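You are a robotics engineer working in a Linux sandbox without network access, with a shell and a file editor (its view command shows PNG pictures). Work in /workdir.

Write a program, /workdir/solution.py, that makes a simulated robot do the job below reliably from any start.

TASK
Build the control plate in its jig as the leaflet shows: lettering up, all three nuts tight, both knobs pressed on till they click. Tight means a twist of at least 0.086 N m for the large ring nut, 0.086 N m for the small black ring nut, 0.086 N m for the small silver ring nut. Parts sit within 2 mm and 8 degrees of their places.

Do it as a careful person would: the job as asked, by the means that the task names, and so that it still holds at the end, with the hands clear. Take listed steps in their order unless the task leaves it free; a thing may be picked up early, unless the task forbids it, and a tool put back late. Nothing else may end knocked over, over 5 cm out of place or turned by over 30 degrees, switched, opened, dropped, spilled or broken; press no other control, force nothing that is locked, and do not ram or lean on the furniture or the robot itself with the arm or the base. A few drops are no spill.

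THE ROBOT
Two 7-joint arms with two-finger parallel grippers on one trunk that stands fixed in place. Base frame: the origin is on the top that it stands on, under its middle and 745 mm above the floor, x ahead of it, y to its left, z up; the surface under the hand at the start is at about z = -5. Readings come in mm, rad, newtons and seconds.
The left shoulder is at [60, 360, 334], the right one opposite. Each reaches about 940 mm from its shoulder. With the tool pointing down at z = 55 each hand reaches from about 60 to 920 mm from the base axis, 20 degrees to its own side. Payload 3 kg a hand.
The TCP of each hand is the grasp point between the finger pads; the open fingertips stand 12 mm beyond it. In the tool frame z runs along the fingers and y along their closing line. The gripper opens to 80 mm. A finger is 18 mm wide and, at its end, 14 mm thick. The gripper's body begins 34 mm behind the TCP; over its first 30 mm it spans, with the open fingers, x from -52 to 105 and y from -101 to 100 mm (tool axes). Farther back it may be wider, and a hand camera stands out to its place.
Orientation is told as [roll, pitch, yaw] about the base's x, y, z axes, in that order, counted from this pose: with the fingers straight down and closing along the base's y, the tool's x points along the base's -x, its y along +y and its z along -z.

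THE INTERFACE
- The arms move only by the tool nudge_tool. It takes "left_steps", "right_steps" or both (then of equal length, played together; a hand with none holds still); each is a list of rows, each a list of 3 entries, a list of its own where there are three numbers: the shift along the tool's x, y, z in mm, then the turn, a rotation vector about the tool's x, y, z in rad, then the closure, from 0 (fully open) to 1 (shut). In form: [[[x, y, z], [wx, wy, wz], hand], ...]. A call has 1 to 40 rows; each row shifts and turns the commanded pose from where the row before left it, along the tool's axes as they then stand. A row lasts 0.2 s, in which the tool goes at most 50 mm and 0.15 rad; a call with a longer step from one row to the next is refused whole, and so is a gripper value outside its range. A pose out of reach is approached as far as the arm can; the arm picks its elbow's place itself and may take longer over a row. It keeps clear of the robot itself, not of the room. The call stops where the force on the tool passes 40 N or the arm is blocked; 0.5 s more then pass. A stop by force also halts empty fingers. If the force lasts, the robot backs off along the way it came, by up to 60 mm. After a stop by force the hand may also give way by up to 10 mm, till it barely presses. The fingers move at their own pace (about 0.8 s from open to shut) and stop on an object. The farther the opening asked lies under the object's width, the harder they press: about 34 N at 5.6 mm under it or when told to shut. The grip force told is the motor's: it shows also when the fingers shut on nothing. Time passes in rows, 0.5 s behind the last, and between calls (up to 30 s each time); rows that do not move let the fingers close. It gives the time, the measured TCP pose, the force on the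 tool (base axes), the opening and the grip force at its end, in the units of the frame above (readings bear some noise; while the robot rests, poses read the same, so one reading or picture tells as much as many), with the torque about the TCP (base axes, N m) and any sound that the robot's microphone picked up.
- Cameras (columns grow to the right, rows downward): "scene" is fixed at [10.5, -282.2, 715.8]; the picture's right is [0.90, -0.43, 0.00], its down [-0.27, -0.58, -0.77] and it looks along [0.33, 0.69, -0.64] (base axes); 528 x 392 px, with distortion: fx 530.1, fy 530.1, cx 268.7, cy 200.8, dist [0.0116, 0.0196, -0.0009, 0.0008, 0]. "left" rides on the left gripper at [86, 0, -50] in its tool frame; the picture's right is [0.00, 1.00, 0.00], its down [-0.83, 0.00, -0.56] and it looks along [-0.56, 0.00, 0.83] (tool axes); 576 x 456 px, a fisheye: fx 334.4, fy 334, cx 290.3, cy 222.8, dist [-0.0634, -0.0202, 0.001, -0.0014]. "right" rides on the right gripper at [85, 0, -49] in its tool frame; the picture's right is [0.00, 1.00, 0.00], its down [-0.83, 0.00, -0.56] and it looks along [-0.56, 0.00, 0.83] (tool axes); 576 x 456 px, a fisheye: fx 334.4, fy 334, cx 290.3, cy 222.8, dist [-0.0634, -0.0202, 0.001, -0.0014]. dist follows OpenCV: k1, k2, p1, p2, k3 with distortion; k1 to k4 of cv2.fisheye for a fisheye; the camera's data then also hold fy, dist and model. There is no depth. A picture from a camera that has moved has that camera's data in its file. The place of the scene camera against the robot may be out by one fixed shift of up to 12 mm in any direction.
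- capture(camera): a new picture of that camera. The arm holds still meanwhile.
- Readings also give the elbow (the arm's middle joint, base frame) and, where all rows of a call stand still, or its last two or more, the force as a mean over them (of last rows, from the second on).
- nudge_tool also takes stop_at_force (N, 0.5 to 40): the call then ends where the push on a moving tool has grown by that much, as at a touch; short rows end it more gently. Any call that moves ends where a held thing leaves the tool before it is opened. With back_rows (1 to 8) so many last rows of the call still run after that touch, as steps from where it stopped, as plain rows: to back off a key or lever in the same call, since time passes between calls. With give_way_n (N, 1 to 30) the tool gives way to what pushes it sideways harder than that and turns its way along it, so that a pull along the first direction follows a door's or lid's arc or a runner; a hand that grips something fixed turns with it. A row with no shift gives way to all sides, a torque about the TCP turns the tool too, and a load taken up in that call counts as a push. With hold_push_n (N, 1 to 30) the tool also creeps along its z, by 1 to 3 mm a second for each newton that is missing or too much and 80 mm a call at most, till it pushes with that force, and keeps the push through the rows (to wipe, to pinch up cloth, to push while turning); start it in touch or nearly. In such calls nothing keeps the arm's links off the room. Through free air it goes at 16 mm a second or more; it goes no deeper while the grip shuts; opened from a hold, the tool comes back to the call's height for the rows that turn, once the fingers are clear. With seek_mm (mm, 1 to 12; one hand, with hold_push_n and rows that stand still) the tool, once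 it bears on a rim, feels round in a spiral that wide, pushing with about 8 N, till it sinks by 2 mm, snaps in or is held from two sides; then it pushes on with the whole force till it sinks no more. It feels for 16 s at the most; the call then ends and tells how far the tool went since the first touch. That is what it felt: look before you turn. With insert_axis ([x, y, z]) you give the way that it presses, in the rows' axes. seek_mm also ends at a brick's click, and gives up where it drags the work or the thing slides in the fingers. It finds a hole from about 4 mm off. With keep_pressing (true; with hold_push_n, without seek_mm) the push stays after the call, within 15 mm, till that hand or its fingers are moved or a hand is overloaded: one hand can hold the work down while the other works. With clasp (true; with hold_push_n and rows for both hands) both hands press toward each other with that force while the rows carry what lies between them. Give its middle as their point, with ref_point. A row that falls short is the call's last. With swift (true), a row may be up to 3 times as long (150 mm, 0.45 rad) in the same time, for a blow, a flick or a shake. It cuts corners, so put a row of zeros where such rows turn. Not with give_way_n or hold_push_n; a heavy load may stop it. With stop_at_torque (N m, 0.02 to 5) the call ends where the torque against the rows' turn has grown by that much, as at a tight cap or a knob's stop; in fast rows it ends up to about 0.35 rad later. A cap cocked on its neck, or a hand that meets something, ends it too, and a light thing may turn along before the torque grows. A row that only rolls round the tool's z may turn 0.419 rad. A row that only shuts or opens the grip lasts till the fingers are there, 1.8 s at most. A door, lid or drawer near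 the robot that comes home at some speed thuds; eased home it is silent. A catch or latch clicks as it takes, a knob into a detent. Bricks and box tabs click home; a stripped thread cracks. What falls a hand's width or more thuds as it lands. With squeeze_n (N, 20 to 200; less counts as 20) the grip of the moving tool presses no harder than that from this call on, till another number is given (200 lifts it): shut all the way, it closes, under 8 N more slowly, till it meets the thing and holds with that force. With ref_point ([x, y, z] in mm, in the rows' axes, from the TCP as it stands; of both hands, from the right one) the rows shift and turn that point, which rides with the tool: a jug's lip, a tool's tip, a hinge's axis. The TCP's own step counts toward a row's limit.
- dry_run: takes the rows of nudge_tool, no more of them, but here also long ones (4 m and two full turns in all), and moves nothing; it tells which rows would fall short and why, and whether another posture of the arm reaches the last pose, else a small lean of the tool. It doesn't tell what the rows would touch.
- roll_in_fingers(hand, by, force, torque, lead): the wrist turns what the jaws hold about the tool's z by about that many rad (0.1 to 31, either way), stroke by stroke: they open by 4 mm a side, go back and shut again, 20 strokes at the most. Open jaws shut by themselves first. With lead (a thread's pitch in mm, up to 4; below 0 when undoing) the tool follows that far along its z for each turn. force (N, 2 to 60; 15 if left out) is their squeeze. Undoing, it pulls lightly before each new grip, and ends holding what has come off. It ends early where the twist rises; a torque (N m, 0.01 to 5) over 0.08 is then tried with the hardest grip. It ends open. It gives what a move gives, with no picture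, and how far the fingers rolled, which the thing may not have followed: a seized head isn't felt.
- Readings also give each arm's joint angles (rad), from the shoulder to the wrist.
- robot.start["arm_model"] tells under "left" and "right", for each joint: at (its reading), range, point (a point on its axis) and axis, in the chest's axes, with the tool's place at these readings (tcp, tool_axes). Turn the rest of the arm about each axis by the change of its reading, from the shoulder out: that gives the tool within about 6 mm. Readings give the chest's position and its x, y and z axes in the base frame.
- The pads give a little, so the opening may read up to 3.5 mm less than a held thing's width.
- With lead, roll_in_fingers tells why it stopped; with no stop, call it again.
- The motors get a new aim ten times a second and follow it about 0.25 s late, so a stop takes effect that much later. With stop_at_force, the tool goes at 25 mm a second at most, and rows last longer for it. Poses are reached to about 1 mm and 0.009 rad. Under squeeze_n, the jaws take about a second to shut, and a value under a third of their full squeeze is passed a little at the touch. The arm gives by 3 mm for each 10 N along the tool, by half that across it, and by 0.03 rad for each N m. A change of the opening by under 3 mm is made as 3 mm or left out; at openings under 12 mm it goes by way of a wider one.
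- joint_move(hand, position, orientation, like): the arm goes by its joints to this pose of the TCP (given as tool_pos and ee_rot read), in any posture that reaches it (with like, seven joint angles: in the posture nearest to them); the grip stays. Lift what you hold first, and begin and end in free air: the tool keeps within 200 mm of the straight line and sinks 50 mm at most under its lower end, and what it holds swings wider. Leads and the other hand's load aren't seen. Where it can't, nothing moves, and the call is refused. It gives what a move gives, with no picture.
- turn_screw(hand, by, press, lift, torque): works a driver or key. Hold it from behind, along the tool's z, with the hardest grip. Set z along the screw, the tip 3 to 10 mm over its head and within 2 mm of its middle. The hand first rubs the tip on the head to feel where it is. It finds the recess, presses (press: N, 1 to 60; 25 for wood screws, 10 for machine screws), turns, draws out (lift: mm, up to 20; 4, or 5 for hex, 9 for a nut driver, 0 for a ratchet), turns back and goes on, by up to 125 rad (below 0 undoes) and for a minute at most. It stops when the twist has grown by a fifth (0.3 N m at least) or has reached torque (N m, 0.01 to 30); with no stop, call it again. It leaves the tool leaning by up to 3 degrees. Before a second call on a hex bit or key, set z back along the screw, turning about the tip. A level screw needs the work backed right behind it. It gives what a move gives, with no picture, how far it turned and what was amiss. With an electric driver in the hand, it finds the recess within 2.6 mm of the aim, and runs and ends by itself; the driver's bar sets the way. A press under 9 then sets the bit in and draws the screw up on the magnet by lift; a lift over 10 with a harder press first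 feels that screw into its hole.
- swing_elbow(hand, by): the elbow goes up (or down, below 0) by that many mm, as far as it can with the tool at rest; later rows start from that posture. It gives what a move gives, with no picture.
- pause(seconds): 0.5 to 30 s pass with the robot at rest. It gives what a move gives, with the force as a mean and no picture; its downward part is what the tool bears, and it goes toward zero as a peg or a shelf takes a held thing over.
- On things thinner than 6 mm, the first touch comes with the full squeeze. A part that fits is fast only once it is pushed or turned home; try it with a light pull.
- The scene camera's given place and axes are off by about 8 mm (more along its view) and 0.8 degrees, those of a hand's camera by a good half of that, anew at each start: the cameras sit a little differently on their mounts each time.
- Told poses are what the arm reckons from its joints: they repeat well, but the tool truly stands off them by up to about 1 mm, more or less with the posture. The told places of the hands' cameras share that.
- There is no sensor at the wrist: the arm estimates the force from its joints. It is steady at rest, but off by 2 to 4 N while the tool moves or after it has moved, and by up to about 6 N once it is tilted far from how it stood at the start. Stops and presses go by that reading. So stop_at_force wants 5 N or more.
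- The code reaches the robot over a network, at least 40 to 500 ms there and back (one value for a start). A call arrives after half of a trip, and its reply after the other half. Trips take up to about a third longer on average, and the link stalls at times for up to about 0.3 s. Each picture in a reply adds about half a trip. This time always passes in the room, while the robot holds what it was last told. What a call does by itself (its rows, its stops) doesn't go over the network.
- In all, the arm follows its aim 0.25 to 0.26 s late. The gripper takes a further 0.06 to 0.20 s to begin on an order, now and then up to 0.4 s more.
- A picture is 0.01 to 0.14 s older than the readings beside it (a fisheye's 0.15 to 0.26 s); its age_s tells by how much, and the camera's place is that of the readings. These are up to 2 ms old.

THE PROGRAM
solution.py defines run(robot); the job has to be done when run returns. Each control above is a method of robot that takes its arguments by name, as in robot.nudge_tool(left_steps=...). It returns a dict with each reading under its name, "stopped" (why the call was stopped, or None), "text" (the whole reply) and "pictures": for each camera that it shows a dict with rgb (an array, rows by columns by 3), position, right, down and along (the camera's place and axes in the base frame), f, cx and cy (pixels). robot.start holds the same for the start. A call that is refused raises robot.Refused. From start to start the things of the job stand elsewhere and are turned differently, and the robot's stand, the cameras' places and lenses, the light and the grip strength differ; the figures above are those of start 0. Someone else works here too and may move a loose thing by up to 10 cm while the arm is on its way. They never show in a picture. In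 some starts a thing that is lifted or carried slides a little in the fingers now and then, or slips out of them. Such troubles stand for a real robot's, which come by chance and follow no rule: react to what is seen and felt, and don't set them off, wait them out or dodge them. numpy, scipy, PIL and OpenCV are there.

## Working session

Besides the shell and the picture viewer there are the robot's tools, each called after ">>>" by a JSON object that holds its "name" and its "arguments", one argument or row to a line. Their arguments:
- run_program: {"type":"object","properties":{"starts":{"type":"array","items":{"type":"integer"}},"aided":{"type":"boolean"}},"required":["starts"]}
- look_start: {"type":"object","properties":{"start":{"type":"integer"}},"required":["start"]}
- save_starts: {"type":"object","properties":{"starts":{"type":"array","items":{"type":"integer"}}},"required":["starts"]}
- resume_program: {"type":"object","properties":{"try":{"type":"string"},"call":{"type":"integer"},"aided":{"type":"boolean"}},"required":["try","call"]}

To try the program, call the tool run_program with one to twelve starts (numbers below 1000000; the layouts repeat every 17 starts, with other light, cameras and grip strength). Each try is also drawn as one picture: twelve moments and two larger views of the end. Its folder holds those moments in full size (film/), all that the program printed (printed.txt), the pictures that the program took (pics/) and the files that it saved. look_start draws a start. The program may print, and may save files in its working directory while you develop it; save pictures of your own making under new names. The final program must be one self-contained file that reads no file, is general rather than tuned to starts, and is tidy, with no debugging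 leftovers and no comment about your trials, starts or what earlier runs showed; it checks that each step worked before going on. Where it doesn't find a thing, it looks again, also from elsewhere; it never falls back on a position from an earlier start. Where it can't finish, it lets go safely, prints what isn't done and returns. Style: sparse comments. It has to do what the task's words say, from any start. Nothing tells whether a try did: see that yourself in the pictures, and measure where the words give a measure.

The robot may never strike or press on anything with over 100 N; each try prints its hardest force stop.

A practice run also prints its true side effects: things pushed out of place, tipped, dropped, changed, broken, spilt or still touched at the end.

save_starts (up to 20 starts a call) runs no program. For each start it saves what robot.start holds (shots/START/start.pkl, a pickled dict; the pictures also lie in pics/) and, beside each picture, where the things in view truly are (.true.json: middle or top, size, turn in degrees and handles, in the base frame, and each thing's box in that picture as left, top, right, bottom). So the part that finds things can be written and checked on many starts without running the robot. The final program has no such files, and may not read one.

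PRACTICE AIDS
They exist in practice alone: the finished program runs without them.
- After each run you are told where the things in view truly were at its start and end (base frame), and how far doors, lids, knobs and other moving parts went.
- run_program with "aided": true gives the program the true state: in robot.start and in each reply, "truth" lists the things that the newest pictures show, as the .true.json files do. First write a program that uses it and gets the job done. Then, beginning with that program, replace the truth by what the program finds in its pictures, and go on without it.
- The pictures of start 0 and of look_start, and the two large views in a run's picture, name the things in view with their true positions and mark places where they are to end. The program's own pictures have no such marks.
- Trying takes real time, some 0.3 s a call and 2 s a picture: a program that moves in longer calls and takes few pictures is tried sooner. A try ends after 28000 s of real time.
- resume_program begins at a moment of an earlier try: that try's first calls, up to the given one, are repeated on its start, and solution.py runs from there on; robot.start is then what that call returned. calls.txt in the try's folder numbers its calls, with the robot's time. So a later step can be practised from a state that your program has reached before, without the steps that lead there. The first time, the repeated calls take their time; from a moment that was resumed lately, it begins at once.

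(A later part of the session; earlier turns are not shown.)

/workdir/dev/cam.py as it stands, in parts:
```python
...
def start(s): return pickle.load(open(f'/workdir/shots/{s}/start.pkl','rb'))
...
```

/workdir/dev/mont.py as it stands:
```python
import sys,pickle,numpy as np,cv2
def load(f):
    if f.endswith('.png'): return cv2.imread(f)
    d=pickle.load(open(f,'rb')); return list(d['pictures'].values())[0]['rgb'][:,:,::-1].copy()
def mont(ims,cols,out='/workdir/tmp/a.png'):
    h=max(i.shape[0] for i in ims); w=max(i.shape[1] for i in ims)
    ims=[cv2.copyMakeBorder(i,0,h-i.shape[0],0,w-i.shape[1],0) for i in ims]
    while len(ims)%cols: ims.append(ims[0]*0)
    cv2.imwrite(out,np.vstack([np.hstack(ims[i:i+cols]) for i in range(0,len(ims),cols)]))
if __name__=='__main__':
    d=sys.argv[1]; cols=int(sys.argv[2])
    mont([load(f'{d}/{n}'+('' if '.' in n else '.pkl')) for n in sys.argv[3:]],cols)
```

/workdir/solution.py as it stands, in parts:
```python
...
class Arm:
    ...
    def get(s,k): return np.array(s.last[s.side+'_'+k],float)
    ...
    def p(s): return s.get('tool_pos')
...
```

```bash
mkdir -p /workdir/src; cd /workdir/src; cat > p1.py <<'EOF'
"""Builds the control plate in its jig with the left arm and its hand camera. Units: mm, rad, N."""
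import cv2
import numpy as np
from scipy import ndimage
from scipy.optimize import least_squares
from scipy.spatial.transform import Rotation

PI = np.pi
norm = np.linalg.norm


class Trouble(Exception):
    """A step did not work."""


# ---------------------------------------------------------------- geometry

def rot(vector):
    return Rotation.from_rotvec(vector).as_matrix()


def rotvec(R):
    return Rotation.from_matrix(R).as_rotvec()


def rz(a):
    c, s, o = np.cos(a), np.sin(a), np.zeros(np.shape(a))
    return np.stack([c, -s, o, s, c, o, o, o, o + 1], -1).reshape(o.shape + (3, 3))


def ry(a):
    c, s, o = np.cos(a), np.sin(a), np.zeros(np.shape(a))
    return np.stack([c, o, s, o, o + 1, o, -s, o, c], -1).reshape(o.shape + (3, 3))


def wrap(a, period=2 * PI):
    return (a + period / 2) % period - period / 2


def unit(v):
    return v / (norm(v, axis=-1, keepdims=True) + 1e-12)


def grid(*axes):
    return np.stack(np.meshgrid(*axes, indexing="ij"), -1).reshape(-1, len(axes)).astype(float)


def downward(yaw, lean=0.0):
    """Tool axes with the fingers down; a lean above 0 raises the camera's side."""
    return rz(yaw) @ ry(lean) @ np.diag([-1.0, 1.0, -1.0])


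class Pose:
    def __init__(self, p=(0, 0, 0), R=None):
        self.p = np.array(p, float)
        self.R = np.eye(3) if R is None else R

    def __call__(self, points):
        return np.asarray(points, float) @ self.R.T + self.p

    def __matmul__(self, other):
        return Pose(self(other.p), self.R @ other.R)

    @property
    def inv(self):
        return Pose(-self.p @ self.R, self.R.T)

    @property
    def yaw(self):
        return np.arctan2(self.R[1, 0], self.R[0, 0])

    @property
    def tilt(self):
        return np.arccos(np.clip(self.R[2, 2], -1, 1))

    def moved(self, shift, turn=(0, 0, 0)):
        return Pose(self.p + shift, rot(turn) @ self.R)

    def raised(self, height):
        return self.moved([0, 0, height])


# ---------------------------------------------------------------- the arm's shape and postures

SHOULDER = np.array([60.0, 360.0, 334.0])
UPPER_ARM, FOREARM, WRIST = np.array([[82.5, 0, 316], [-82.5, 0, 384], [-88, 0, 207]])
LIMITS = np.array([[-2.862, -1.727, -2.862, 0.105, -2.862, -0.575, -3.647],
                   [2.862, 1.727, 2.862, 3.036, 2.862, 3.124, 2.076]])
# Balls that cover the links: link, centre in the link's frame, radius.
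BALLS = np.array([
    [0, 0, 0, -290, 74], [0, -60, 0, -284, 90], [0, 0, 0, -220, 62],
    [1, 0, 65, 0, 64], [1, 0, 50, -50, 58], [1, 0, 15, -110, 57], [1, 0, 0, -170, 57],
    [2, 0, -65, 0, 64], [2, 0, 0, 0, 60], [2, 0, -50, 50, 58], [2, 0, -15, 110, 57], [2, 0, 0, 170, 57],
    [3, -82, 0, -90, 58], [3, 0, -55, 0, 56], [4, 0, 55, 0, 56], [4, -82, 0, 90, 58],
    [5, 0, 0, -220, 58], [5, 0, -50, -170, 48], [5, 0, -85, -110, 32], [5, 0, -90, -60, 36], [5, 0, -72, 0, 58],
    [6, 0, 0, 0, 54], [6, -88, 0, -35, 48], [6, -88, 0, 15, 48],
    [7, 0, 0, -130, 47], [7, 0, 58, -125, 32], [7, -34, 0, -56, 22], [7, 86, 0, -56, 20], [7, 55, 0, -75, 15],
    *[[7, 0, y, z, 31] for y in (-72, -36, 0, 36, 72) for z in (-60, -90)]], float)
LINK, RADII = BALLS[:, 0].astype(int), BALLS[:, 4]


def link_frames(q):
    """Axes and origins of the base and the seven links, for each row of joint angles."""
    R = [np.tile(np.eye(3), (len(q), 1, 1))]
    for i in range(7):
        R.append(R[-1] @ (ry(q[:, i]) if i % 2 else rz(-q[:, i])))
    shoulder = np.tile(SHOULDER, (len(q), 1))
    elbow = shoulder + R[3] @ UPPER_ARM
    wrist = elbow + R[4] @ FOREARM
    tcp = wrist + R[6] @ WRIST
    return np.stack(R, 1), np.stack([shoulder] * 3 + [elbow] * 2 + [wrist] * 2 + [tcp], 1)


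def tool_at(q):
    R, P = link_frames(q[None])
    return Pose(P[0, 7], R[0, 7])


def postures(pose, samples=120):
    """All joint angles that reach a tool pose, sampled along the last joint."""
    q7 = np.linspace(*LIMITS[:, 6], samples)
    R6 = pose.R @ rz(q7)
    v = SHOULDER - pose.p + R6 @ WRIST
    a, b = norm(UPPER_ARM), norm(FOREARM)
    found = []
    with np.errstate(invalid="ignore"):
        q4 = np.arccos(((v ** 2).sum(1) - a * a - b * b) / (2 * a * b)) + np.arccos(UPPER_ARM @ FOREARM / a / b)
        v4 = -ry(-q4) @ UPPER_ARM - FOREARM
        v6 = np.einsum("nij,ni->nj", R6, v)
        for side in (1, -1):
            q6 = wrap(side * np.arccos(v4[:, 2] / np.hypot(v6[:, 0], v6[:, 2])) - np.arctan2(v6[:, 0], v6[:, 2]))
            v5 = np.einsum("nij,nj->ni", ry(q6), v6)
            q5 = wrap(np.arctan2(v5[:, 1], v5[:, 0]) - np.arctan2(v4[:, 1], v4[:, 0]))
            R3 = R6 @ (ry(q4) @ rz(-q5) @ ry(q6)).transpose(0, 2, 1)
            for s in (1, -1):
                found.append(np.stack([-np.arctan2(s * R3[:, 1, 2], s * R3[:, 0, 2]), s * np.arccos(R3[:, 2, 2]),
                                       -np.arctan2(s * R3[:, 2, 1], -s * R3[:, 2, 0]), q4, q5, q6, q7], 1))
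    q = np.vstack(found)
    return q[((q > LIMITS[0]) & (q < LIMITS[1])).all(1)]


def ball_centres(q):
    R, P = link_frames(q)
    return P[:, LINK] + np.einsum("nkij,kj->nki", R[:, LINK], BALLS[:, 1:4])


def self_clearance(q):
    c, near, far = ball_centres(q), LINK <= 2, LINK >= 5
    return (norm(c[:, near, None] - c[:, None, far], axis=-1) - RADII[near, None] - RADII[far]).min((1, 2))


def dexterity(q):
    R, P = link_frames(q)
    axes = np.stack([R[:, i + 1, :, 1 if i % 2 else 2] for i in range(7)], 1)
    levers = P[:, 7:] - P[:, [0, 0, 0, 3, 5, 5, 7]]
    return np.linalg.svd(np.concatenate([np.cross(axes, levers) / 300, axes], 2), compute_uv=False)[:, -1]


def hand_points(opening):
    """Points on the fingers, the gripper's body and its fittings, in the tool frame."""
    profile = [(0, 12), (7, 12), (14, 12), (0, 3), (15, 3), (0, -6), (16, -6), (8, -16), (22, -16), (27, -26)]
    fingers = [(x, s * (opening / 2 + y), z) for x in (-9, 0, 9) for s in (-1, 1) for y, z in profile]
    span = np.linspace(-100, 100, 17)
    return np.vstack([fingers, grid([-19, 0, 19], span, [-35]), grid([-30, 30], span[::2], [-85]),
                      grid([-52, -36], [-16, 0, 16], [-38, -72]), grid([72, 88, 105], [-13, 13], [-38, -64])])


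class Room:
    """Boxes that the arm keeps clear of."""

    def __init__(self):
        self.boxes = {}
        self.add("mast", Pose([0, 0, 0], ry(-0.18)), [-30, -35, 0], [30, 35, 1000])
        self.add("mast foot", Pose(), [-70, -60, -20], [70, 60, 110])

    def add(self, name, pose, low, high):
        low, high = np.array(low, float), np.array(high, float)
        self.boxes[name] = (pose((low + high) / 2), pose.R, (high - low) / 2)

    def distance(self, points, skip=()):
        least = np.full(points.shape[:-1], 1e3)
        for name, (centre, R, half) in self.boxes.items():
            if name not in skip:
                d = np.abs((points - centre) @ R) - half
                least = np.minimum(least, norm(np.maximum(d, 0), axis=-1) + np.minimum(d.max(-1), 0))
        return least

    def arm_clearance(self, q):
        links = (LINK >= 3) & (RADII > 31)
        return (self.distance(ball_centres(q)[:, links]) - RADII[links]).min(1)

    def strain(self, q):
        """How awkward each posture is: near joint limits, itself, the room or a singularity."""
        def lack(value, enough):
            return np.maximum(0, 1 - value / enough) ** 2
        slack = np.minimum(q - LIMITS[0], LIMITS[1] - q)
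        elbow = link_frames(q)[1][:, 3] - SHOULDER
        own, free = self_clearance(q), self.arm_clearance(q)
        return (2 * lack(slack, np.array([.5, .4, .5, .25, .5, .4, .6])).sum(1) + 4 * lack(slack, 0.06).sum(1)
                + 4 * lack(own, 70) + 6 * lack(free, 45) + 3 * lack(dexterity(q), 0.3)
                + (elbow[:, 1] / 300) ** 2 + ((326 - elbow[:, 2]) / 300) ** 2 + 50 * (own < 14) + 100 * (free < 8))
EOF
cat > p2.py <<'EOF'


# ---------------------------------------------------------------- moving

def rows_between(start, goal, closure, step, turn=0.13):
    w = rotvec(start.R.T @ goal.R)
    n = max(1, int(np.ceil(max(norm(goal.p - start.p) / step, norm(w) / turn))))
    return [[((goal.p - start.p) / n @ start.R @ rot(w * i / n)).tolist(), (w / n).tolist(), closure]
            for i in range(n)]


def told_pose(reply, hand):
    return Pose(reply[hand + "_tool_pos"], Rotation.from_euler("xyz", reply[hand + "_ee_rot"]).as_matrix() @ downward(0))


class Arm:
    def __init__(self, robot, room):
        self.robot, self.room = robot, room
        self.closure = 1 - robot.start["left_opening"] / 80
        self.load = np.zeros((0, 3))
        self.note(robot.start)

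    def note(self, reply, goal=None):
        """Takes over the readings. Rows add to the commanded pose, so that is tracked as the aim."""
        self.pose = told_pose(reply, "left")
        self.q = np.array(reply["left_joint angles"])
        self.opening = reply["left_opening"]
        self.force = np.array(reply["left_ft_force"])
        self.aim = self.pose
        if goal is not None and not reply["stopped"] and norm(goal.p - self.pose.p) < 2:
            self.aim = goal.moved(0.4 * (self.pose.p - goal.p), 0.4 * rotvec(self.pose.R @ goal.R.T))
        return reply

    def nudge(self, rows, goal=None, **options):
        return self.note(self.robot.nudge_tool(left_steps=rows, **options), goal)

    def still(self, count=1):
        return [[[0, 0, 0], [0, 0, 0], self.closure]] * count

    def jaws(self, opening, squeeze=200):
        self.closure = float(1 - opening / 80)
        self.nudge(self.still(2), self.aim, squeeze_n=squeeze)

    def line(self, goal, step=20, **options):
        rows = rows_between(self.aim, goal, self.closure, max(step, norm(goal.p - self.aim.p) / 39))
        if norm(goal.p - self.aim.p) > 12 and "fall short" in self.robot.dry_run(left_steps=rows)["text"]:
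            raise Trouble("a straight move is out of reach")
        return self.nudge(rows, goal, **options)

    def ranked(self, poses, stay=0.06):
        """Postures for the first pose from which the later ones follow smoothly, and their costs."""
        later = cost = None
        for pose in reversed(poses):
            q = postures(pose)
            if not len(q):
                return q, np.array([np.inf])
            onward = 0 if later is None else (cost + self.gap(q[:, None], later)).min(1)
            later, cost = q, self.room.strain(q) / len(poses) + onward
        cost = cost + stay * ((later - self.q) ** 2).sum(1)
        order = np.argsort(cost)
        return later[order], cost[order]

    @staticmethod
    def gap(a, b):
        return ((a - b) ** 2 * [1, 4, 1, 4, 4, 4, 4]).sum(-1)

    def margins(self, q):
        R, P = link_frames(q)
        points = np.vstack([hand_points(self.opening), self.load])
        hand = self.room.distance(points @ R[:, 7].transpose(0, 2, 1) + P[:, 7:]).min(1)
        return np.stack([self_clearance(q), self.room.arm_clearance(q), hand], 1)

    def route(self, goal, rng, detour):
        """Joint waypoints to a posture, each leg straight and clear; None if there are none."""
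        need = np.minimum([30, 20, 16], self.margins(np.array([self.q, goal])).min(0) - [4, 2, 1])

        def clear(a, b):
            q = np.linspace(a, b, 3 + int(np.abs(a - b).max() / 0.04))
            return (self.margins(q[2::5]) >= need).all() and (self.margins(q) >= need).all()

        if not detour and clear(self.q, goal):
            return [goal]
        vias = self.q + rng.uniform(0, 1, (240, 1)) * (goal - self.q)
        vias += rng.normal(size=vias.shape) * rng.uniform(0.05, 0.6, (240, 1)) * [1, .6, 1, .6, 1, .6, 1]
        for end in (self.q, goal):
            for height in (30, 70):
                q = postures(tool_at(end).raised(height))
                vias = np.vstack([vias, q[np.argsort(self.gap(q, end))[:1]]])
        vias = np.clip(vias, LIMITS[0] + 0.03, LIMITS[1] - 0.03)
        vias = vias[(self.margins(vias) >= need + 3).all(1)]
        vias = vias[np.argsort(norm(vias - self.q, axis=1) + norm(vias - goal, axis=1))][:70]
        first, last = [], []
        for via in vias:
            out, home = clear(self.q, via), clear(via, goal)
            if out and home:
                return [via, goal]
            first += [via] * bool(out)
            last += [via] * bool(home)
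        return next(([a, b, goal] for a in first[:8] for b in last[:8] if clear(a, b)), None)

    def travel(self, *poses):
        """Goes round all obstacles to the first pose, in a posture that suits the later ones too."""
        rng, tried = np.random.default_rng(0), []
        options, costs = self.ranked(poses)
        for q in options[costs < 100] if len(options) else []:
            if any(np.abs(q - other).max() < 0.3 for other in tried) or len(tried) > 5:
                continue
            tried.append(q)
            for detour in (False, True):
                route = self.route(q, rng, detour)
                if route is None:
                    break
                if all(self.joint_move(via) for via in route):
                    return
        raise Trouble("the arm finds no way to %s" % poses[0].p.round())

    def joint_move(self, q):
        goal = tool_at(q)
        try:
            reply = self.robot.joint_move(hand="left", position=goal.p.tolist(), like=q.tolist(),
                                          orientation=Rotation.from_matrix(goal.R @ downward(0)).as_euler("xyz").tolist())
        except self.robot.Refused:
            return False
        if self.note(reply, goal)["stopped"]:
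            raise Trouble("the arm met something on its way")
        return True
EOF
cat > ../dev/dbg.py <<'EOF'

import pickle, time
np.set_printoptions(precision=3,suppress=True,linewidth=200)
class Spy:
    def __init__(s,robot):
        s.r=robot; s.start=robot.start; s.Refused=robot.Refused; s.n=0; s.f=open('log.txt','w'); s.last=robot.start; s.meta={0:s.slim(robot.start)}; s.T={}
        s.tr(robot.start); s.t0=time.time()
    def slim(s,r): return {k:v for k,v in r.items() if k.startswith('left_') or k in('truth','time_s')}
    def tr(s,r):
        for t in r.get('truth') or []: s.T[t['name']]=t
    def log(s,*a): print(*a,file=s.f,flush=True)
    def __getattr__(s,name):
        def call(**k):
            d={a:(np.round(b,3).tolist() if a not in('hand','camera') and not isinstance(b,bool) else b) for a,b in k.items() if not a.endswith('steps') and a!='hand'}
            for a in k:
                if a.endswith('steps'): d[a[0]]=(len(k[a]),np.sum([r[0] for r in k[a]],0).round(1).tolist(),np.sum([r[1] for r in k[a]],0).round(3).tolist(),round(k[a][-1][2],2))
            try: r=getattr(s.r,name)(**k)
            except s.r.Refused as e:
                s.log('   REFUSED',name,d,e,'from',s.last['left_joint angles']); raise
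            s.n+=1; s.tr(r)
            if name=='dry_run':
                if 'short' in r['text']: s.log(s.n,'dry',d,r['text'])
            elif name=='capture':
                s.meta[s.n]=dict(s.slim(s.last),truth=r.get('truth')); s.log(s.n,'capture',d)
                pickle.dump(dict(s.meta[s.n],pictures=r['pictures']),open('c%03d.pkl'%s.n,'wb'))
            else:
                s.last=r
                extra=[l for l in r['text'].split('\n') if not l.startswith(('left_','right_','chest','time_s','left joints allow','right joints allow'))]
                s.log(s.n,name,d,'->t',r['time_s'],'p',r['left_tool_pos'],r['left_ee_rot'],'F',r['left_ft_force'],'T',r['left_ft_torque'][2],'w',r['left_opening'],r['left_finger_force'],'q',np.round(r['left_joint angles'],2).tolist(),*extra)
            return r
        return call
def true_room(robot,room):
    T=robot.T; j=T['alloy jig']
    B=Pose([j['centre'][0],j['centre'][1],j['foot_top_z'][0]],rz(np.radians(j['yaw'])))
    room.add('table',B,[-900,-900,-100],[900,900,-14]); room.add('board',B,[-280,-100,-14],[280,100,0])
    room.add('jig',B,[-98,-43,0],[98,43,19]); room.add('wall',B,[-600,-900,-100],[-322,900,1500])
    room.add('nb',B,[305,-100,-14],[900,100,40]); room.add('nl',B@Pose([370,150,-14],rot([-.47,0,0])),[0,0,0],[450,100,300])
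    l=T['control plate leaflet']; Lf=Pose([*l['centre'][:2],l['foot_top_z'][0]],rz(np.radians(l['yaw'])))
    room.add('leaflet',Lf@Pose([0,-97,0],rot([-.47,0,0])),[-210,0,0],[210,100,300])
    for n,t in T.items():
        if any(k in n for k in ['pot','toggle','ring nut','dome','brass']):
            h=np.array(t['size'])/2
            if t['tilt']>45: h=np.array([24,24,10])
            room.add(n,Pose(t['centre'],rz(np.radians(t['yaw']))),-h,h)
    return B
def park(robot):
    a=told_pose(robot.start,'right'); b=Pose([a.p[0],a.p[1],420],a.R); c=Pose([480,-380,420],a.R)
    robot.nudge_tool(right_steps=rows_between(a,b,0,40)+rows_between(b,c,0,40))
EOF
cat > ../dev/e5.py <<'EOF'
def run(robot):
    robot=Spy(robot); room=Room(); arm=Arm(robot,room); park(robot)
    room.add('all',Pose(),[-900,-900,-100],[900,900,100])
    arm.travel(Pose([400,330,340],downward(0,0.6))); robot.capture(camera='left')
    del room.boxes['all']
    B=true_room(robot,room); y0=B.yaw+PI/2
    def view(tgt,yaw,lean,dist,off=0.15):
        R=downward(y0+np.radians(yaw),lean); d=R@np.array([-np.sin(.594-off),0,np.cos(.594-off)])
        P=Pose(np.array(tgt)-d*dist-R@[86,0,-50],R)
        c=room.distance(P(hand_points(arm.opening))).min(); q,cost=arm.ranked([P])
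        print(np.round(tgt),yaw,lean,dist,P.p.round(),'clear',c.round(),'cost',cost[0].round(1),end=' ')
        if c<6: print('skip'); return
        t=time.time()
        try: arm.travel(P)
        except Trouble as e: print(e); return
        robot.capture(camera='left'); print(robot.n,round(time.time()-t,1))
    J=B([0,0,19])
    view(J,0,.6,170,0.1); view(J,0,.6,140,0.3); view(J,90,.3,150); view(J,180,.3,150); view(J,180,0,130); view(J,180,-.3,130); view(J,-90,0,140); view(J,0,0,130)
    for w in (60,40,20,0,80):
        arm.jaws(w); robot.capture(camera='left')
    T=robot.T
    for n in ['green tone pot','blue volume pot']:
        t=T[n]
        for a in (0,90,180,270):
            view(t['centre'],t['yaw']-np.degrees(y0)+a,-.3,62,0.1)
        view(t['centre'],t['yaw']-np.degrees(y0)+180,0,70,0.5)
    view(T['toggle switch']['centre'],90,-.2,70,0.0)
    view(T['large ring nut']['centre'],180,-.3,62,0.1)
    view(T['small black ring nut']['centre'],90,-.3,62,0.1)
    view(T['cream dome knob']['centre'],180,-.3,62,0.1)
EOF
cd ..; cat src/p1.py src/p2.py dev/dbg.py dev/e5.py > solution.py
```

```text
(no output)
```

>>> {"name": "run_program", "arguments": {
  "starts": [4,14,1],
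  "aided": true
}}

```text
start 4: the program ran to its end; ended at 92 s after 56 calls; force stops 0; side effects: none; picture: runs/007_start4/film.png
truly, at the start (base frame, mm): toggle switch middle [251.0, 680.0, 36.0], turned -91.0 degrees; blue volume pot middle [169.0, 679.0, 18.0], turned 94.0 degrees; green tone pot middle [151.0, 629.0, 18.0], turned -76.0 degrees; brass control plate middle [350.0, 632.0, 18.0], turned -91.0 degrees; large ring nut middle [249.0, 295.0, 20.0], turned -91.0 degrees; small black ring nut middle [248.0, 243.0, 20.0], turned -91.0 degrees; black dome knob middle [333.0, 263.0, 26.0], turned -91.0 degrees; small silver ring nut middle [247.0, 191.0, 20.0], turned -91.0 degrees; cream dome knob middle [332.0, 207.0, 26.0], turned -91.0 degrees; double-coil pickup leaflet middle [539.0, -161.0, 129.0], turned -91.0 degrees; black bobbin middle [324.0, 73.0, 16.0], turned -91.0 degrees; bar magnet middle [339.0, -27.0, 19.0], turned -91.0 degrees; control plate leaflet middle [523.0, 388.0, 129.0], turned -94.0 degrees; alloy jig middle [296.0, 434.0, 20.0], turned -91.0 degrees; steel keeper bar middle [282.0, -26.0, 19.0], turned -91.0 degrees; cream bobbin middle [254.0, 75.0, 16.0], turned -91.0 degrees
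truly, at the end (base frame, mm): blue volume pot middle [169.0, 679.0, 18.0], turned 94.0 degrees; green tone pot middle [151.0, 629.0, 18.0], turned -76.0 degrees; brass control plate middle [350.0, 632.0, 18.0], turned -91.0 degrees; large ring nut middle [249.0, 295.0, 20.0], turned -91.0 degrees; small black ring nut middle [248.0, 243.0, 20.0], turned -91.0 degrees; black dome knob middle [333.0, 263.0, 26.0], turned -91.0 degrees; small silver ring nut middle [247.0, 191.0, 20.0], turned -91.0 degrees; cream dome knob middle [332.0, 207.0, 26.0], turned -91.0 degrees; cream bobbin middle [254.0, 75.0, 16.0], turned -91.0 degrees; black bobbin middle [324.0, 73.0, 16.0], turned -91.0 degrees; alloy jig middle [296.0, 434.0, 20.0], turned -91.0 degrees; control plate work board middle [296.0, 434.0, 10.0], turned -91.0 degrees; steel keeper bar middle [282.0, -26.0, 19.0], turned -91.0 degrees; maple spacer middle [227.0, -25.0, 19.0], turned -91.0 degrees; bar magnet middle [339.0, -27.0, 19.0], turned -91.0 degrees; control plate leaflet middle [523.0, 388.0, 129.0], turned -94.0 degrees
[296. 434.  29.] 0 0.6 170 [357. 433. 108.] clear 53.0 cost 0.3 5 1.6
[296. 434.  29.] 0 0.6 140 [381. 433.  73.] clear 16.0 cost 106.5 the arm finds no way to [381. 433.  73.]
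[296. 434.  29.] 90 0.3 150 [297. 480. 104.] clear 61.0 cost 1.4 7 2.2
[296. 434.  29.] 180 0.3 150 [250. 435. 104.] clear 62.0 cost 59.9 the arm finds no way to [250. 435. 104.]
[296. 434.  29.] 180 0 130 [266. 435.  96.] clear 55.0 cost 2.3 12 2.8
[296. 434.  29.] 180 -0.3 130 [287. 434. 102.] clear 59.0 cost 4.5 14 3.4
[296. 434.  29.] -90 0 140 [296. 408. 105.] clear 64.0 cost 2.7 17 4.4
[296. 434.  29.] 0 0 130 [326. 433.  96.] clear 55.0 cost 2.5 19 2.0
[151. 629.  18.] -75.0 -0.3 62 [164. 578.  39.] clear 9.0 cost 4.0 32 5.4
[151. 629.  18.] 15.0 -0.3 62 [202. 642.  39.] clear 3.0 cost 0.4 skip
[151. 629.  18.] 105.0 -0.3 62 [138. 680.  39.] clear -2.0 cost 0.7 skip
[151. 629.  18.] 195.0 -0.3 62 [100. 616.  39.] clear 21.0 cost 2.0 36 5.7
[151. 629.  18.] 105.0 0 70 [132. 706.  38.] clear -2.0 cost 105.9 skip
[169. 679.  18.] 95.0 -0.3 62 [165. 732.  39.] clear -13.0 cost 3.6 skip
[169. 679.  18.] 185.0 -0.3 62 [116. 675.  39.] clear -20.0 cost 2.1 skip
[169. 679.  18.] 275.0 -0.3 62 [173. 626.  39.] clear 6.0 cost 3.5 skip
[169. 679.  18.] 365.0 -0.3 62 [222. 683.  39.] clear -26.0 cost 110.4 skip
[169. 679.  18.] 275.0 0 70 [175. 600.  38.] clear 14.0 cost 2.2 40 4.3
[251. 680.  36.] 90 -0.2 70 [252. 724.  53.] clear -11.0 cost 4.5 skip
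[249. 295.  20.] 180 -0.3 62 [196. 296.  41.] clear 17.0 cost 1.3 43 2.9
[248. 243.  20.] 90 -0.3 62 [249. 296.  41.] clear 17.0 cost 1.4 46 3.5
[332. 207.  26.] 180 -0.3 62 [279. 208.  47.] clear 19.0 cost 1.5 50 6.1

start 14: the program ran to its end; ended at 111 s after 67 calls; force stops 0; side effects: none; picture: runs/007_start14/film.png
truly, at the start (base frame, mm): toggle switch middle [223.0, 553.0, 37.0], turned -90.0 degrees; blue volume pot middle [402.0, 499.0, 19.0], turned 123.0 degrees; green tone pot middle [364.0, 145.0, 33.0], turned 97.0 degrees; brass control plate middle [323.0, 507.0, 19.0], turned -90.0 degrees; large ring nut middle [225.0, 168.0, 21.0], turned -90.0 degrees; small black ring nut middle [225.0, 116.0, 21.0], turned -90.0 degrees; black dome knob middle [310.0, 138.0, 27.0], turned -90.0 degrees; small silver ring nut middle [225.0, 64.0, 21.0], turned -90.0 degrees; cream dome knob middle [310.0, 82.0, 27.0], turned -90.0 degrees; alloy jig middle [271.0, 308.0, 20.0], turned -90.0 degrees; control plate work board middle [271.0, 308.0, 11.0], turned -90.0 degrees; control plate leaflet middle [570.0, 294.0, 129.0], turned -94.0 degrees; black bobbin middle [304.0, -52.0, 16.0], turned -90.0 degrees; double-coil pickup leaflet middle [521.0, -284.0, 129.0], turned -90.0 degrees
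truly, at the end (base frame, mm): green tone pot middle [364.0, 145.0, 33.0], turned 97.0 degrees; large ring nut middle [225.0, 168.0, 21.0], turned -90.0 degrees; small black ring nut middle [225.0, 116.0, 21.0], turned -90.0 degrees; black dome knob middle [310.0, 138.0, 27.0], turned -90.0 degrees; small silver ring nut middle [225.0, 64.0, 21.0], turned -90.0 degrees; cream dome knob middle [310.0, 82.0, 27.0], turned -90.0 degrees; cream bobbin middle [234.0, -52.0, 16.0], turned -90.0 degrees; black bobbin middle [304.0, -52.0, 16.0], turned -90.0 degrees; alloy jig middle [271.0, 308.0, 20.0], turned -90.0 degrees; control plate work board middle [271.0, 308.0, 11.0], turned -90.0 degrees; steel keeper bar middle [263.0, -152.0, 19.0], turned -90.0 degrees; maple spacer middle [208.0, -152.0, 19.0], turned -90.0 degrees; bar magnet middle [320.0, -152.0, 19.0], turned -90.0 degrees; double-coil pickup leaflet middle [521.0, -284.0, 129.0], turned -90.0 degrees; pickup base plate middle [267.0, -282.0, 35.0], turned -90.0 degrees; humbucker work board middle [267.0, -282.0, 12.0], turned -90.0 degrees
[271. 308.  30.] 0 0.6 170 [332. 308. 109.] clear 67.0 cost 0.1 5 1.7
[271. 308.  30.] 0 0.6 140 [356. 308.  74.] clear 48.0 cost 0.0 7 1.3
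[271. 308.  30.] 90 0.3 150 [271. 354. 105.] clear 61.0 cost 2.8 10 4.1
[271. 308.  30.] 180 0.3 150 [225. 308. 105.] clear 62.0 cost inf the arm finds no way to [225. 308. 105.]
[271. 308.  30.] 180 0 130 [241. 308.  97.] clear 55.0 cost 55.5 the arm finds no way to [241. 308.  97.]
[271. 308.  30.] 180 -0.3 130 [262. 308. 103.] clear 59.0 cost 215.3 the arm finds no way to [262. 308. 103.]
[271. 308.  30.] -90 0 140 [271. 282. 106.] clear 64.0 cost 2.9 19 4.4
[271. 308.  30.] 0 0 130 [301. 308.  97.] clear 55.0 cost 3.3 22 6.5
[364. 145.  33.] 97.0 -0.3 62 [358. 197.  54.] clear 16.0 cost 1.1 35 4.6
[364. 145.  33.] 187.0 -0.3 62 [312. 139.  54.] clear 5.0 cost 0.3 skip
[364. 145.  33.] 277.0 -0.3 62 [370.  93.  54.] clear 4.0 cost 1.3 skip
[364. 145.  33.] 367.0 -0.3 62 [416. 151.  54.] clear 21.0 cost 1.3 37 2.2
[364. 145.  33.] 277.0 0 70 [374.  66.  53.] clear 6.0 cost 1.0 skip
[402. 499.  19.] 123.0 -0.3 62 [373. 543.  40.] clear 6.0 cost 2.1 skip
[402. 499.  19.] 213.0 -0.3 62 [358. 470.  40.] clear 6.0 cost 0.7 skip
[402. 499.  19.] 303.0 -0.3 62 [431. 455.  40.] clear 9.0 cost 1.1 41 8.1
[402. 499.  19.] 393.0 -0.3 62 [446. 528.  40.] clear 14.0 cost 0.8 44 2.6
[402. 499.  19.] 303.0 0 70 [445. 432.  39.] clear -14.0 cost 0.7 skip
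[223. 553.  37.] 90 -0.2 70 [223. 597.  54.] clear -11.0 cost 4.2 skip
[225. 168.  21.] 180 -0.3 62 [172. 168.  42.] clear 17.0 cost 1.7 48 5.7
[225. 116.  21.] 90 -0.3 62 [225. 169.  42.] clear 17.0 cost 2.6 52 4.9
[310.  82.  27.] 180 -0.3 62 [257.  82.  48.] clear 20.0 cost 0.2 55 2.6

start 1: the program ran to its end; ended at 115 s after 81 calls; force stops 0; side effects: none; picture: runs/007_start1/film.png
truly, at the start (base frame, mm): toggle switch middle [207.0, 582.0, 37.0], turned -87.0 degrees; blue volume pot middle [136.0, 514.0, 19.0], turned -28.0 degrees; green tone pot middle [352.0, 293.0, 33.0], turned 13.0 degrees; brass control plate middle [309.0, 542.0, 19.0], turned -87.0 degrees; large ring nut middle [233.0, 198.0, 21.0], turned -87.0 degrees; small black ring nut middle [236.0, 146.0, 21.0], turned -87.0 degrees; black dome knob middle [320.0, 173.0, 27.0], turned -87.0 degrees; small silver ring nut middle [239.0, 95.0, 21.0], turned -87.0 degrees; cream dome knob middle [323.0, 117.0, 27.0], turned -87.0 degrees; control plate leaflet middle [558.0, 340.0, 129.0], turned -85.0 degrees; double-coil pickup leaflet middle [556.0, -234.0, 129.0], turned -87.0 degrees; black bobbin middle [325.0, -17.0, 16.0], turned -87.0 degrees; bar magnet middle [348.0, -116.0, 19.0], turned -87.0 degrees; alloy jig middle [270.0, 341.0, 20.0], turned -87.0 degrees; steel keeper bar middle [291.0, -119.0, 19.0], turned -87.0 degrees; cream bobbin middle [255.0, -21.0, 16.0], turned -87.0 degrees
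truly, at the end (base frame, mm): toggle switch middle [207.0, 582.0, 37.0], turned -87.0 degrees; blue volume pot middle [136.0, 514.0, 19.0], turned -28.0 degrees; green tone pot middle [352.0, 293.0, 33.0], turned 13.0 degrees; large ring nut middle [233.0, 198.0, 21.0], turned -87.0 degrees; small black ring nut middle [236.0, 146.0, 21.0], turned -87.0 degrees; black dome knob middle [320.0, 173.0, 27.0], turned -87.0 degrees; small silver ring nut middle [239.0, 95.0, 21.0], turned -87.0 degrees; cream dome knob middle [323.0, 117.0, 27.0], turned -87.0 degrees; cream bobbin middle [255.0, -21.0, 16.0], turned -87.0 degrees; black bobbin middle [325.0, -17.0, 16.0], turned -87.0 degrees; alloy jig middle [270.0, 341.0, 20.0], turned -87.0 degrees; control plate work board middle [270.0, 341.0, 11.0], turned -87.0 degrees; steel keeper bar middle [291.0, -119.0, 19.0], turned -87.0 degrees; maple spacer middle [236.0, -122.0, 19.0], turned -87.0 degrees; bar magnet middle [348.0, -116.0, 19.0], turned -87.0 degrees; control plate leaflet middle [558.0, 340.0, 129.0], turned -85.0 degrees
[270. 341.  30.] 0 0.6 170 [331. 344. 109.] clear 40.0 cost 0.2 5 1.7
[270. 341.  30.] 0 0.6 140 [355. 345.  74.] clear 4.0 cost 0.0 skip
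[270. 341.  30.] 90 0.3 150 [268. 387. 105.] clear 61.0 cost 2.9 8 3.9
[270. 341.  30.] 180 0.3 150 [224. 339. 105.] clear 62.0 cost inf the arm finds no way to [224. 339. 105.]
[270. 341.  30.] 180 0 130 [240. 339.  97.] clear 55.0 cost 56.3 the arm finds no way to [240. 339.  97.]
[270. 341.  30.] 180 -0.3 130 [261. 341. 103.] clear 59.0 cost 216.8 the arm finds no way to [261. 341. 103.]
[270. 341.  30.] -90 0 140 [271. 315. 106.] clear 43.0 cost 3.3 17 4.3
[270. 341.  30.] 0 0 130 [300. 343.  97.] clear 42.0 cost 3.3 20 10.9
[352. 293.  33.] 9.999999999999996 -0.3 62 [403. 305.  54.] clear 23.0 cost 1.1 32 1.7
[352. 293.  33.] 100.0 -0.3 62 [340. 344.  54.] clear 10.0 cost 1.6 35 3.0
[352. 293.  33.] 190.0 -0.3 62 [301. 281.  54.] clear 10.0 cost 2.7 37 4.1
[352. 293.  33.] 280.0 -0.3 62 [364. 242.  54.] clear 14.0 cost 0.8 40 2.5
[352. 293.  33.] 190.0 0 70 [275. 275.  53.] clear 11.0 cost 2.4 43 4.9
[136. 514.  19.] -31.000000000000004 -0.3 62 [183. 489.  40.] clear 5.0 cost 61.6 skip
[136. 514.  19.] 59.0 -0.3 62 [161. 561.  40.] clear 15.0 cost 57.6 the arm finds no way to [161. 561.  40.]
[136. 514.  19.] 149.0 -0.3 62 [ 89. 539.  40.] clear 23.0 cost 54.1 the arm finds no way to [ 89. 539.  40.]
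[136. 514.  19.] 239.0 -0.3 62 [111. 467.  40.] clear 15.0 cost 8.7 the arm finds no way to [111. 467.  40.]
[136. 514.  19.] 149.0 0 70 [ 66. 551.  39.] clear 0.0 cost 9.0 skip
[207. 582.  37.] 90 -0.2 70 [205. 626.  54.] clear -10.0 cost 3.8 skip
[233. 198.  21.] 180 -0.3 62 [180. 195.  42.] clear 17.0 cost 1.4 50 5.4
[236. 146.  21.] 90 -0.3 62 [233. 199.  42.] clear 17.0 cost 2.0 53 2.8
[323. 117.  27.] 180 -0.3 62 [270. 114.  48.] clear 19.0 cost 0.9 57 4.5
```

```bash
cd /workdir; grep -c REFUSED runs/007*/log.txt; cat > dev/ref.py <<'EOF'
import sys,re,glob
exec(open('/workdir/src/p1.py').read())
np.set_printoptions(precision=2,suppress=True,linewidth=200)
def pair(q):
    c=ball_centres(q)[0]; near,far=np.where(LINK<=2)[0],np.where(LINK>=5)[0]
    d=norm(c[near,None]-c[None,far],axis=-1)-RADII[near,None]-RADII[far]; i,j=np.unravel_index(d.argmin(),d.shape)
    return round(d.min()),int(near[i]),int(far[j])
if __name__=='__main__':
  for f in sys.argv[1:]:
    prev=None; last=None
    for l in open(f):
        if 'joint_move' in l:
            q=np.array(eval(re.search(r"'like': (\[.*?\])",l).group(1)))
            if last is not None and (q==last).all(): continue
            last=q
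            if prev is not None:
                path=np.linspace(prev,q,30); sc=self_clearance(path); k=sc.argmin(); z=link_frames(path)[1][:,7,2]
                if 'REF' in l or sc.min()<35: print('REF' if 'REF' in l else 'ok ',q,tool_at(q).p.round(),pair(q[None]),'path',k,pair(path[k:k+1]),'sink',round(min(z[0],z[-1])-z.min()), l[l.find('}')+1:l.find('from')] if 'REF' in l else '')
        m=re.search(r" q (\[.*?\])",l)
        if m: prev=np.array(eval(m.group(1)))
EOF
python3 dev/ref.py runs/007*/log.txt; cd dev; python3 -c "
from mont import *
def z(f,x=188,y=90,w=200,h=260,k=2):
    im=load('../runs/007_start'+f+'.pkl')[y:y+h,x:x+w][::-1,::-1]; im=(255*(im/255.)**0.7).astype('uint8'); return cv2.resize(im,None,fx=k,fy=k,interpolation=cv2.INTER_CUBIC)
mont([z('1/c032'),z('1/c035'),z('1/c037'),z('1/c040'),z('1/c043',y=0),z('4/c032'),z('4/c036'),z('4/c040',y=0),z('14/c041'),z('4/c043'),z('4/c046'),z('4/c050')],4)
"
```

```text
runs/007_start1/log.txt:24
runs/007_start14/log.txt:12
runs/007_start4/log.txt:6
REF [-1.48 -0.23  1.32  2.94 -2.42 -0.34 -0.81] [240. 339.  97.] (4, 7, 22) path 29 (4, 7, 22) sink 0  it found no way there; nothing moved 
ok  [-1.28 -0.09  0.95  2.89 -2.44 -0.36 -1.45] [270. 341. 114.] (25, 7, 22) path 29 (25, 7, 22) sink 0 
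REF [-1.48 -0.23  1.32  2.94 -2.42 -0.34 -0.81] [240. 339.  97.] (4, 7, 22) path 29 (4, 7, 22) sink 0  it found no way there; nothing moved 
REF [ 1.66  0.23 -1.82  2.94 -2.42 -0.34 -0.81] [240. 339.  97.] (4, 3, 22) path 29 (4, 3, 22) sink 13  it found no way there; nothing moved 
ok  [ 0.4   0.1  -0.7   2.91 -2.45 -0.31 -1.06] [237. 333.  85.] (40, 3, 19) path 0 (30, 7, 22) sink 0 
REF [ 1.66  0.23 -1.82  2.94 -2.42 -0.34 -0.81] [240. 339.  97.] (4, 3, 22) path 29 (4, 3, 22) sink 3  it found no way there; nothing moved 
REF [-1.46 -0.14  1.39  2.9  -2.67 -0.3  -0.47] [240. 339.  97.] (4, 7, 22) path 29 (4, 7, 22) sink 0  it found no way there; nothing moved 
ok  [-0.89 -0.06  0.76  2.87 -2.62 -0.3  -0.62] [268. 323. 110.] (33, 7, 22) path 29 (33, 7, 22) sink 0 
REF [-1.46 -0.14  1.39  2.9  -2.67 -0.3  -0.47] [240. 339.  97.] (4, 7, 22) path 29 (4, 7, 22) sink 0  it found no way there; nothing moved 
REF [ 1.68  0.14 -1.75  2.9  -2.67 -0.3  -0.47] [240. 339.  97.] (4, 3, 22) path 29 (4, 3, 22) sink 8  it found no way there; nothing moved 
ok  [ 0.95  0.05 -1.11  2.86 -2.68 -0.32 -0.48] [249. 336.  98.] (33, 3, 22) path 29 (33, 3, 22) sink 0 
REF [ 1.68  0.14 -1.75  2.9  -2.67 -0.3  -0.47] [240. 339.  97.] (4, 3, 22) path 29 (4, 3, 22) sink 4  it found no way there; nothing moved 
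REF [-1.43  0.23  1.82  2.95  2.4  -0.34  1.16] [240. 339.  97.] (4, 7, 22) path 29 (4, 7, 22) sink 5  it found no way there; nothing moved 
REF [-1.43  0.23  1.82  2.95  2.4  -0.34  1.16] [240. 339.  97.] (4, 7, 22) path 29 (4, 7, 22) sink 6  it found no way there; nothing moved 
REF [ 1.71 -0.23 -1.32  2.95  2.4  -0.34  1.16] [240. 339.  97.] (4, 3, 22) path 29 (4, 3, 22) sink 0  it found no way there; nothing moved 
REF [ 1.71 -0.23 -1.32  2.95  2.4  -0.34  1.16] [240. 339.  97.] (4, 3, 22) path 29 (4, 3, 22) sink 0  it found no way there; nothing moved 
REF [ 0.53  0.41 -1.11  2.99  2.54  0.37 -1.96] [161. 561.  40.] (-4, 3, 22) path 29 (-4, 3, 22) sink 1  it found no way there; nothing moved 
REF [ 0.26  0.3  -0.84  2.96  2.5   0.08 -1.45] [136. 536.  46.] (1, 3, 22) path 29 (1, 3, 22) sink 0  it found no way there; nothing moved 
REF [-1.87 -0.26  1.45  3.01  2.33  0.1  -1.48] [204. 548.  88.] (6, 7, 22) path 29 (6, 7, 22) sink 0  it found no way there; nothing moved 
REF [-0.8   0.03  0.52  2.94  2.42 -0.36 -0.77] [180. 498. 102.] (30, 6, 37) path 25 (30, 5, 38) sink 0  it found no way there; nothing moved 
ok  [-0.09  0.19 -0.49  2.86  2.47 -0.38 -0.72] [123. 543.  96.] (28, 4, 25) path 29 (28, 4, 25) sink 0 
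REF [ 0.24  0.28 -0.99  2.95  2.69  0.27 -2.3 ] [161. 560.  40.] (-2, 3, 22) path 29 (-2, 3, 22) sink 0  it found no way there; nothing moved 
ok  [-0.01  0.19 -0.63  2.9   2.57 -0.18 -1.21] [129. 530.  71.] (26, 3, 22) path 29 (26, 3, 22) sink 0 
REF [ 0.24  0.28 -0.99  2.95  2.69  0.27 -2.3 ] [161. 560.  40.] (-2, 3, 22) path 29 (-2, 3, 22) sink 0  it found no way there; nothing moved 
REF [ 0.05  0.34 -0.63  2.94  2.36 -0.13 -0.56] [ 93. 541.  61.] (23, 3, 22) path 29 (23, 3, 22) sink 0  it found no way there; nothing moved 
REF [ 0.04  0.35 -0.67  2.92  2.42 -0.04 -0.43] [103. 544.  49.] (22, 2, 38) path 29 (22, 2, 38) sink 0  it found no way there; nothing moved 
REF [ 0.07  0.21 -0.68  2.94  2.43 -0.16 -0.9 ] [113. 535.  70.] (16, 3, 22) path 29 (16, 3, 22) sink 0  it found no way there; nothing moved 
REF [ 0.04  0.24 -0.66  2.92  2.54 -0.24 -0.93] [100. 528.  78.] (17, 4, 25) path 29 (17, 4, 25) sink 0  it found no way there; nothing moved 
ok  [-0.07  0.01 -0.57  2.94  2.48 -0.33 -1.15] [130. 530. 101.] (16, 4, 25) path 29 (16, 4, 25) sink 0 
REF [-0.04  0.43 -0.65  2.89  2.62 -0.04 -0.62] [ 89. 539.  40.] (12, 2, 38) path 29 (12, 2, 38) sink 0  it found no way there; nothing moved 
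REF [-0.01  0.12 -0.66  2.92  2.55 -0.2  -0.98] [130. 531.  79.] (20, 3, 22) path 0 (16, 4, 25) sink 0  it found no way there; nothing moved 
ok  [-0.07  0.35  0.91  2.57  2.6  -0.43  1.42] [267. 174.  88.] (131, 11, 16) path 0 (16, 4, 25) sink 10 
REF [-1.38 -0.24  1.39  2.92 -2.39 -0.35 -0.71] [241. 308.  97.] (12, 7, 22) path 29 (12, 7, 22) sink 0  it found no way there; nothing moved 
ok  [-1.1  -0.1   0.93  2.89 -2.38 -0.37 -1.4 ] [272. 307. 117.] (29, 7, 22) path 29 (29, 7, 22) sink 0 
REF [-1.38 -0.24  1.39  2.92 -2.39 -0.35 -0.71] [241. 308.  97.] (12, 7, 22) path 29 (12, 7, 22) sink 0  it found no way there; nothing moved 
REF [ 1.76  0.24 -1.75  2.92 -2.39 -0.35 -0.71] [241. 308.  97.] (12, 3, 22) path 29 (12, 3, 22) sink 12  it found no way there; nothing moved 
ok  [ 0.52  0.1  -0.66  2.9  -2.39 -0.32 -1.  ] [239. 298.  87.] (40, 3, 19) path 0 (31, 7, 22) sink 0 
REF [ 1.76  0.24 -1.75  2.92 -2.39 -0.35 -0.71] [241. 308.  97.] (12, 3, 22) path 29 (12, 3, 22) sink 4  it found no way there; nothing moved 
REF [-1.4  -0.14  1.5   2.88 -2.65 -0.31 -0.38] [241. 308.  97.] (12, 7, 22) path 28 (11, 7, 22) sink 0  it found no way there; nothing moved 
ok  [-0.82 -0.07  0.85  2.85 -2.58 -0.32 -0.54] [267. 287. 112.] (34, 7, 22) path 29 (34, 7, 22) sink 0 
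REF [-1.4  -0.14  1.5   2.88 -2.65 -0.31 -0.38] [241. 308.  97.] (12, 7, 22) path 29 (12, 7, 22) sink 0  it found no way there; nothing moved 
REF [ 1.74  0.14 -1.65  2.88 -2.65 -0.31 -0.38] [241. 308.  97.] (12, 3, 22) path 29 (12, 3, 22) sink 7  it found no way there; nothing moved 
REF [ 1.74  0.14 -1.65  2.88 -2.65 -0.31 -0.38] [241. 308.  97.] (12, 3, 22) path 29 (12, 3, 22) sink 3  it found no way there; nothing moved 
REF [-1.2   0.23  1.75  2.92  2.4  -0.35  1.26] [241. 308.  97.] (12, 7, 22) path 29 (12, 7, 22) sink 5  it found no way there; nothing moved 
REF [-1.2   0.23  1.75  2.92  2.4  -0.35  1.26] [241. 308.  97.] (12, 7, 22) path 29 (12, 7, 22) sink 4  it found no way there; nothing moved 
REF [ 1.94 -0.23 -1.4   2.92  2.4  -0.35  1.26] [241. 308.  97.] (12, 3, 22) path 29 (12, 3, 22) sink 0  it found no way there; nothing moved 
REF [ 1.94 -0.23 -1.4   2.92  2.4  -0.35  1.26] [241. 308.  97.] (12, 3, 22) path 29 (12, 3, 22) sink 0  it found no way there; nothing moved 
ok  [ 1.56  0.21 -1.46  2.75 -1.67 -0.46  1.02] [387. 194. 144.] (36, 3, 19) path 28 (34, 3, 19) sink 0 
ok  [ 1.68  0.3  -1.56  2.81 -2.37 -0.44  0.97] [271. 282. 106.] (51, 3, 22) path 4 (32, 3, 19) sink 0 
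REF [ 0.24 -0.24 -0.61  2.99  2.79 -0.08 -0.04] [250. 435. 104.] (-8, 3, 22) path 29 (-8, 3, 22) sink 0  it found no way there; nothing moved 
REF [ 0.24 -0.24 -0.61  2.99  2.79 -0.08 -0.04] [250. 435. 104.] (-8, 3, 22) path 29 (-8, 3, 22) sink 0  it found no way there; nothing moved 
REF [ 0.14 -0.17 -0.75  2.94 -1.83 -0.04 -0.92] [360. 425. 131.] (1, 3, 19) path 29 (1, 3, 19) sink 0  it found no way there; nothing moved 
REF [ 0.18 -0.23 -0.98  3.   -2.77 -0.08 -1.19] [250. 435. 104.] (-4, 3, 22) path 29 (-4, 3, 22) sink 0  it found no way there; nothing moved 
REF [ 0.21 -0.26 -0.45  3.03  2.57 -0.06  0.3 ] [250. 435. 104.] (-6, 3, 22) path 29 (-6, 3, 22) sink 0  it found no way there; nothing moved 
REF [ 0.21 -0.26 -0.45  3.03  2.57 -0.06  0.3 ] [250. 435. 104.] (-6, 3, 22) path 29 (-6, 3, 22) sink 0  it found no way there; nothing moved 
ok  [-0.8   0.17 -0.62  2.82 -2.34 -0.03 -1.39] [139. 600.  55.] (65, 3, 19) path 16 (31, 3, 19) sink 0 
ok  [ 0.17 -0.27  0.11  3.01 -0.82  0.4  -2.52] [361. 281. 133.] (36, 7, 19) path 11 (35, 3, 19) sink 8 
```

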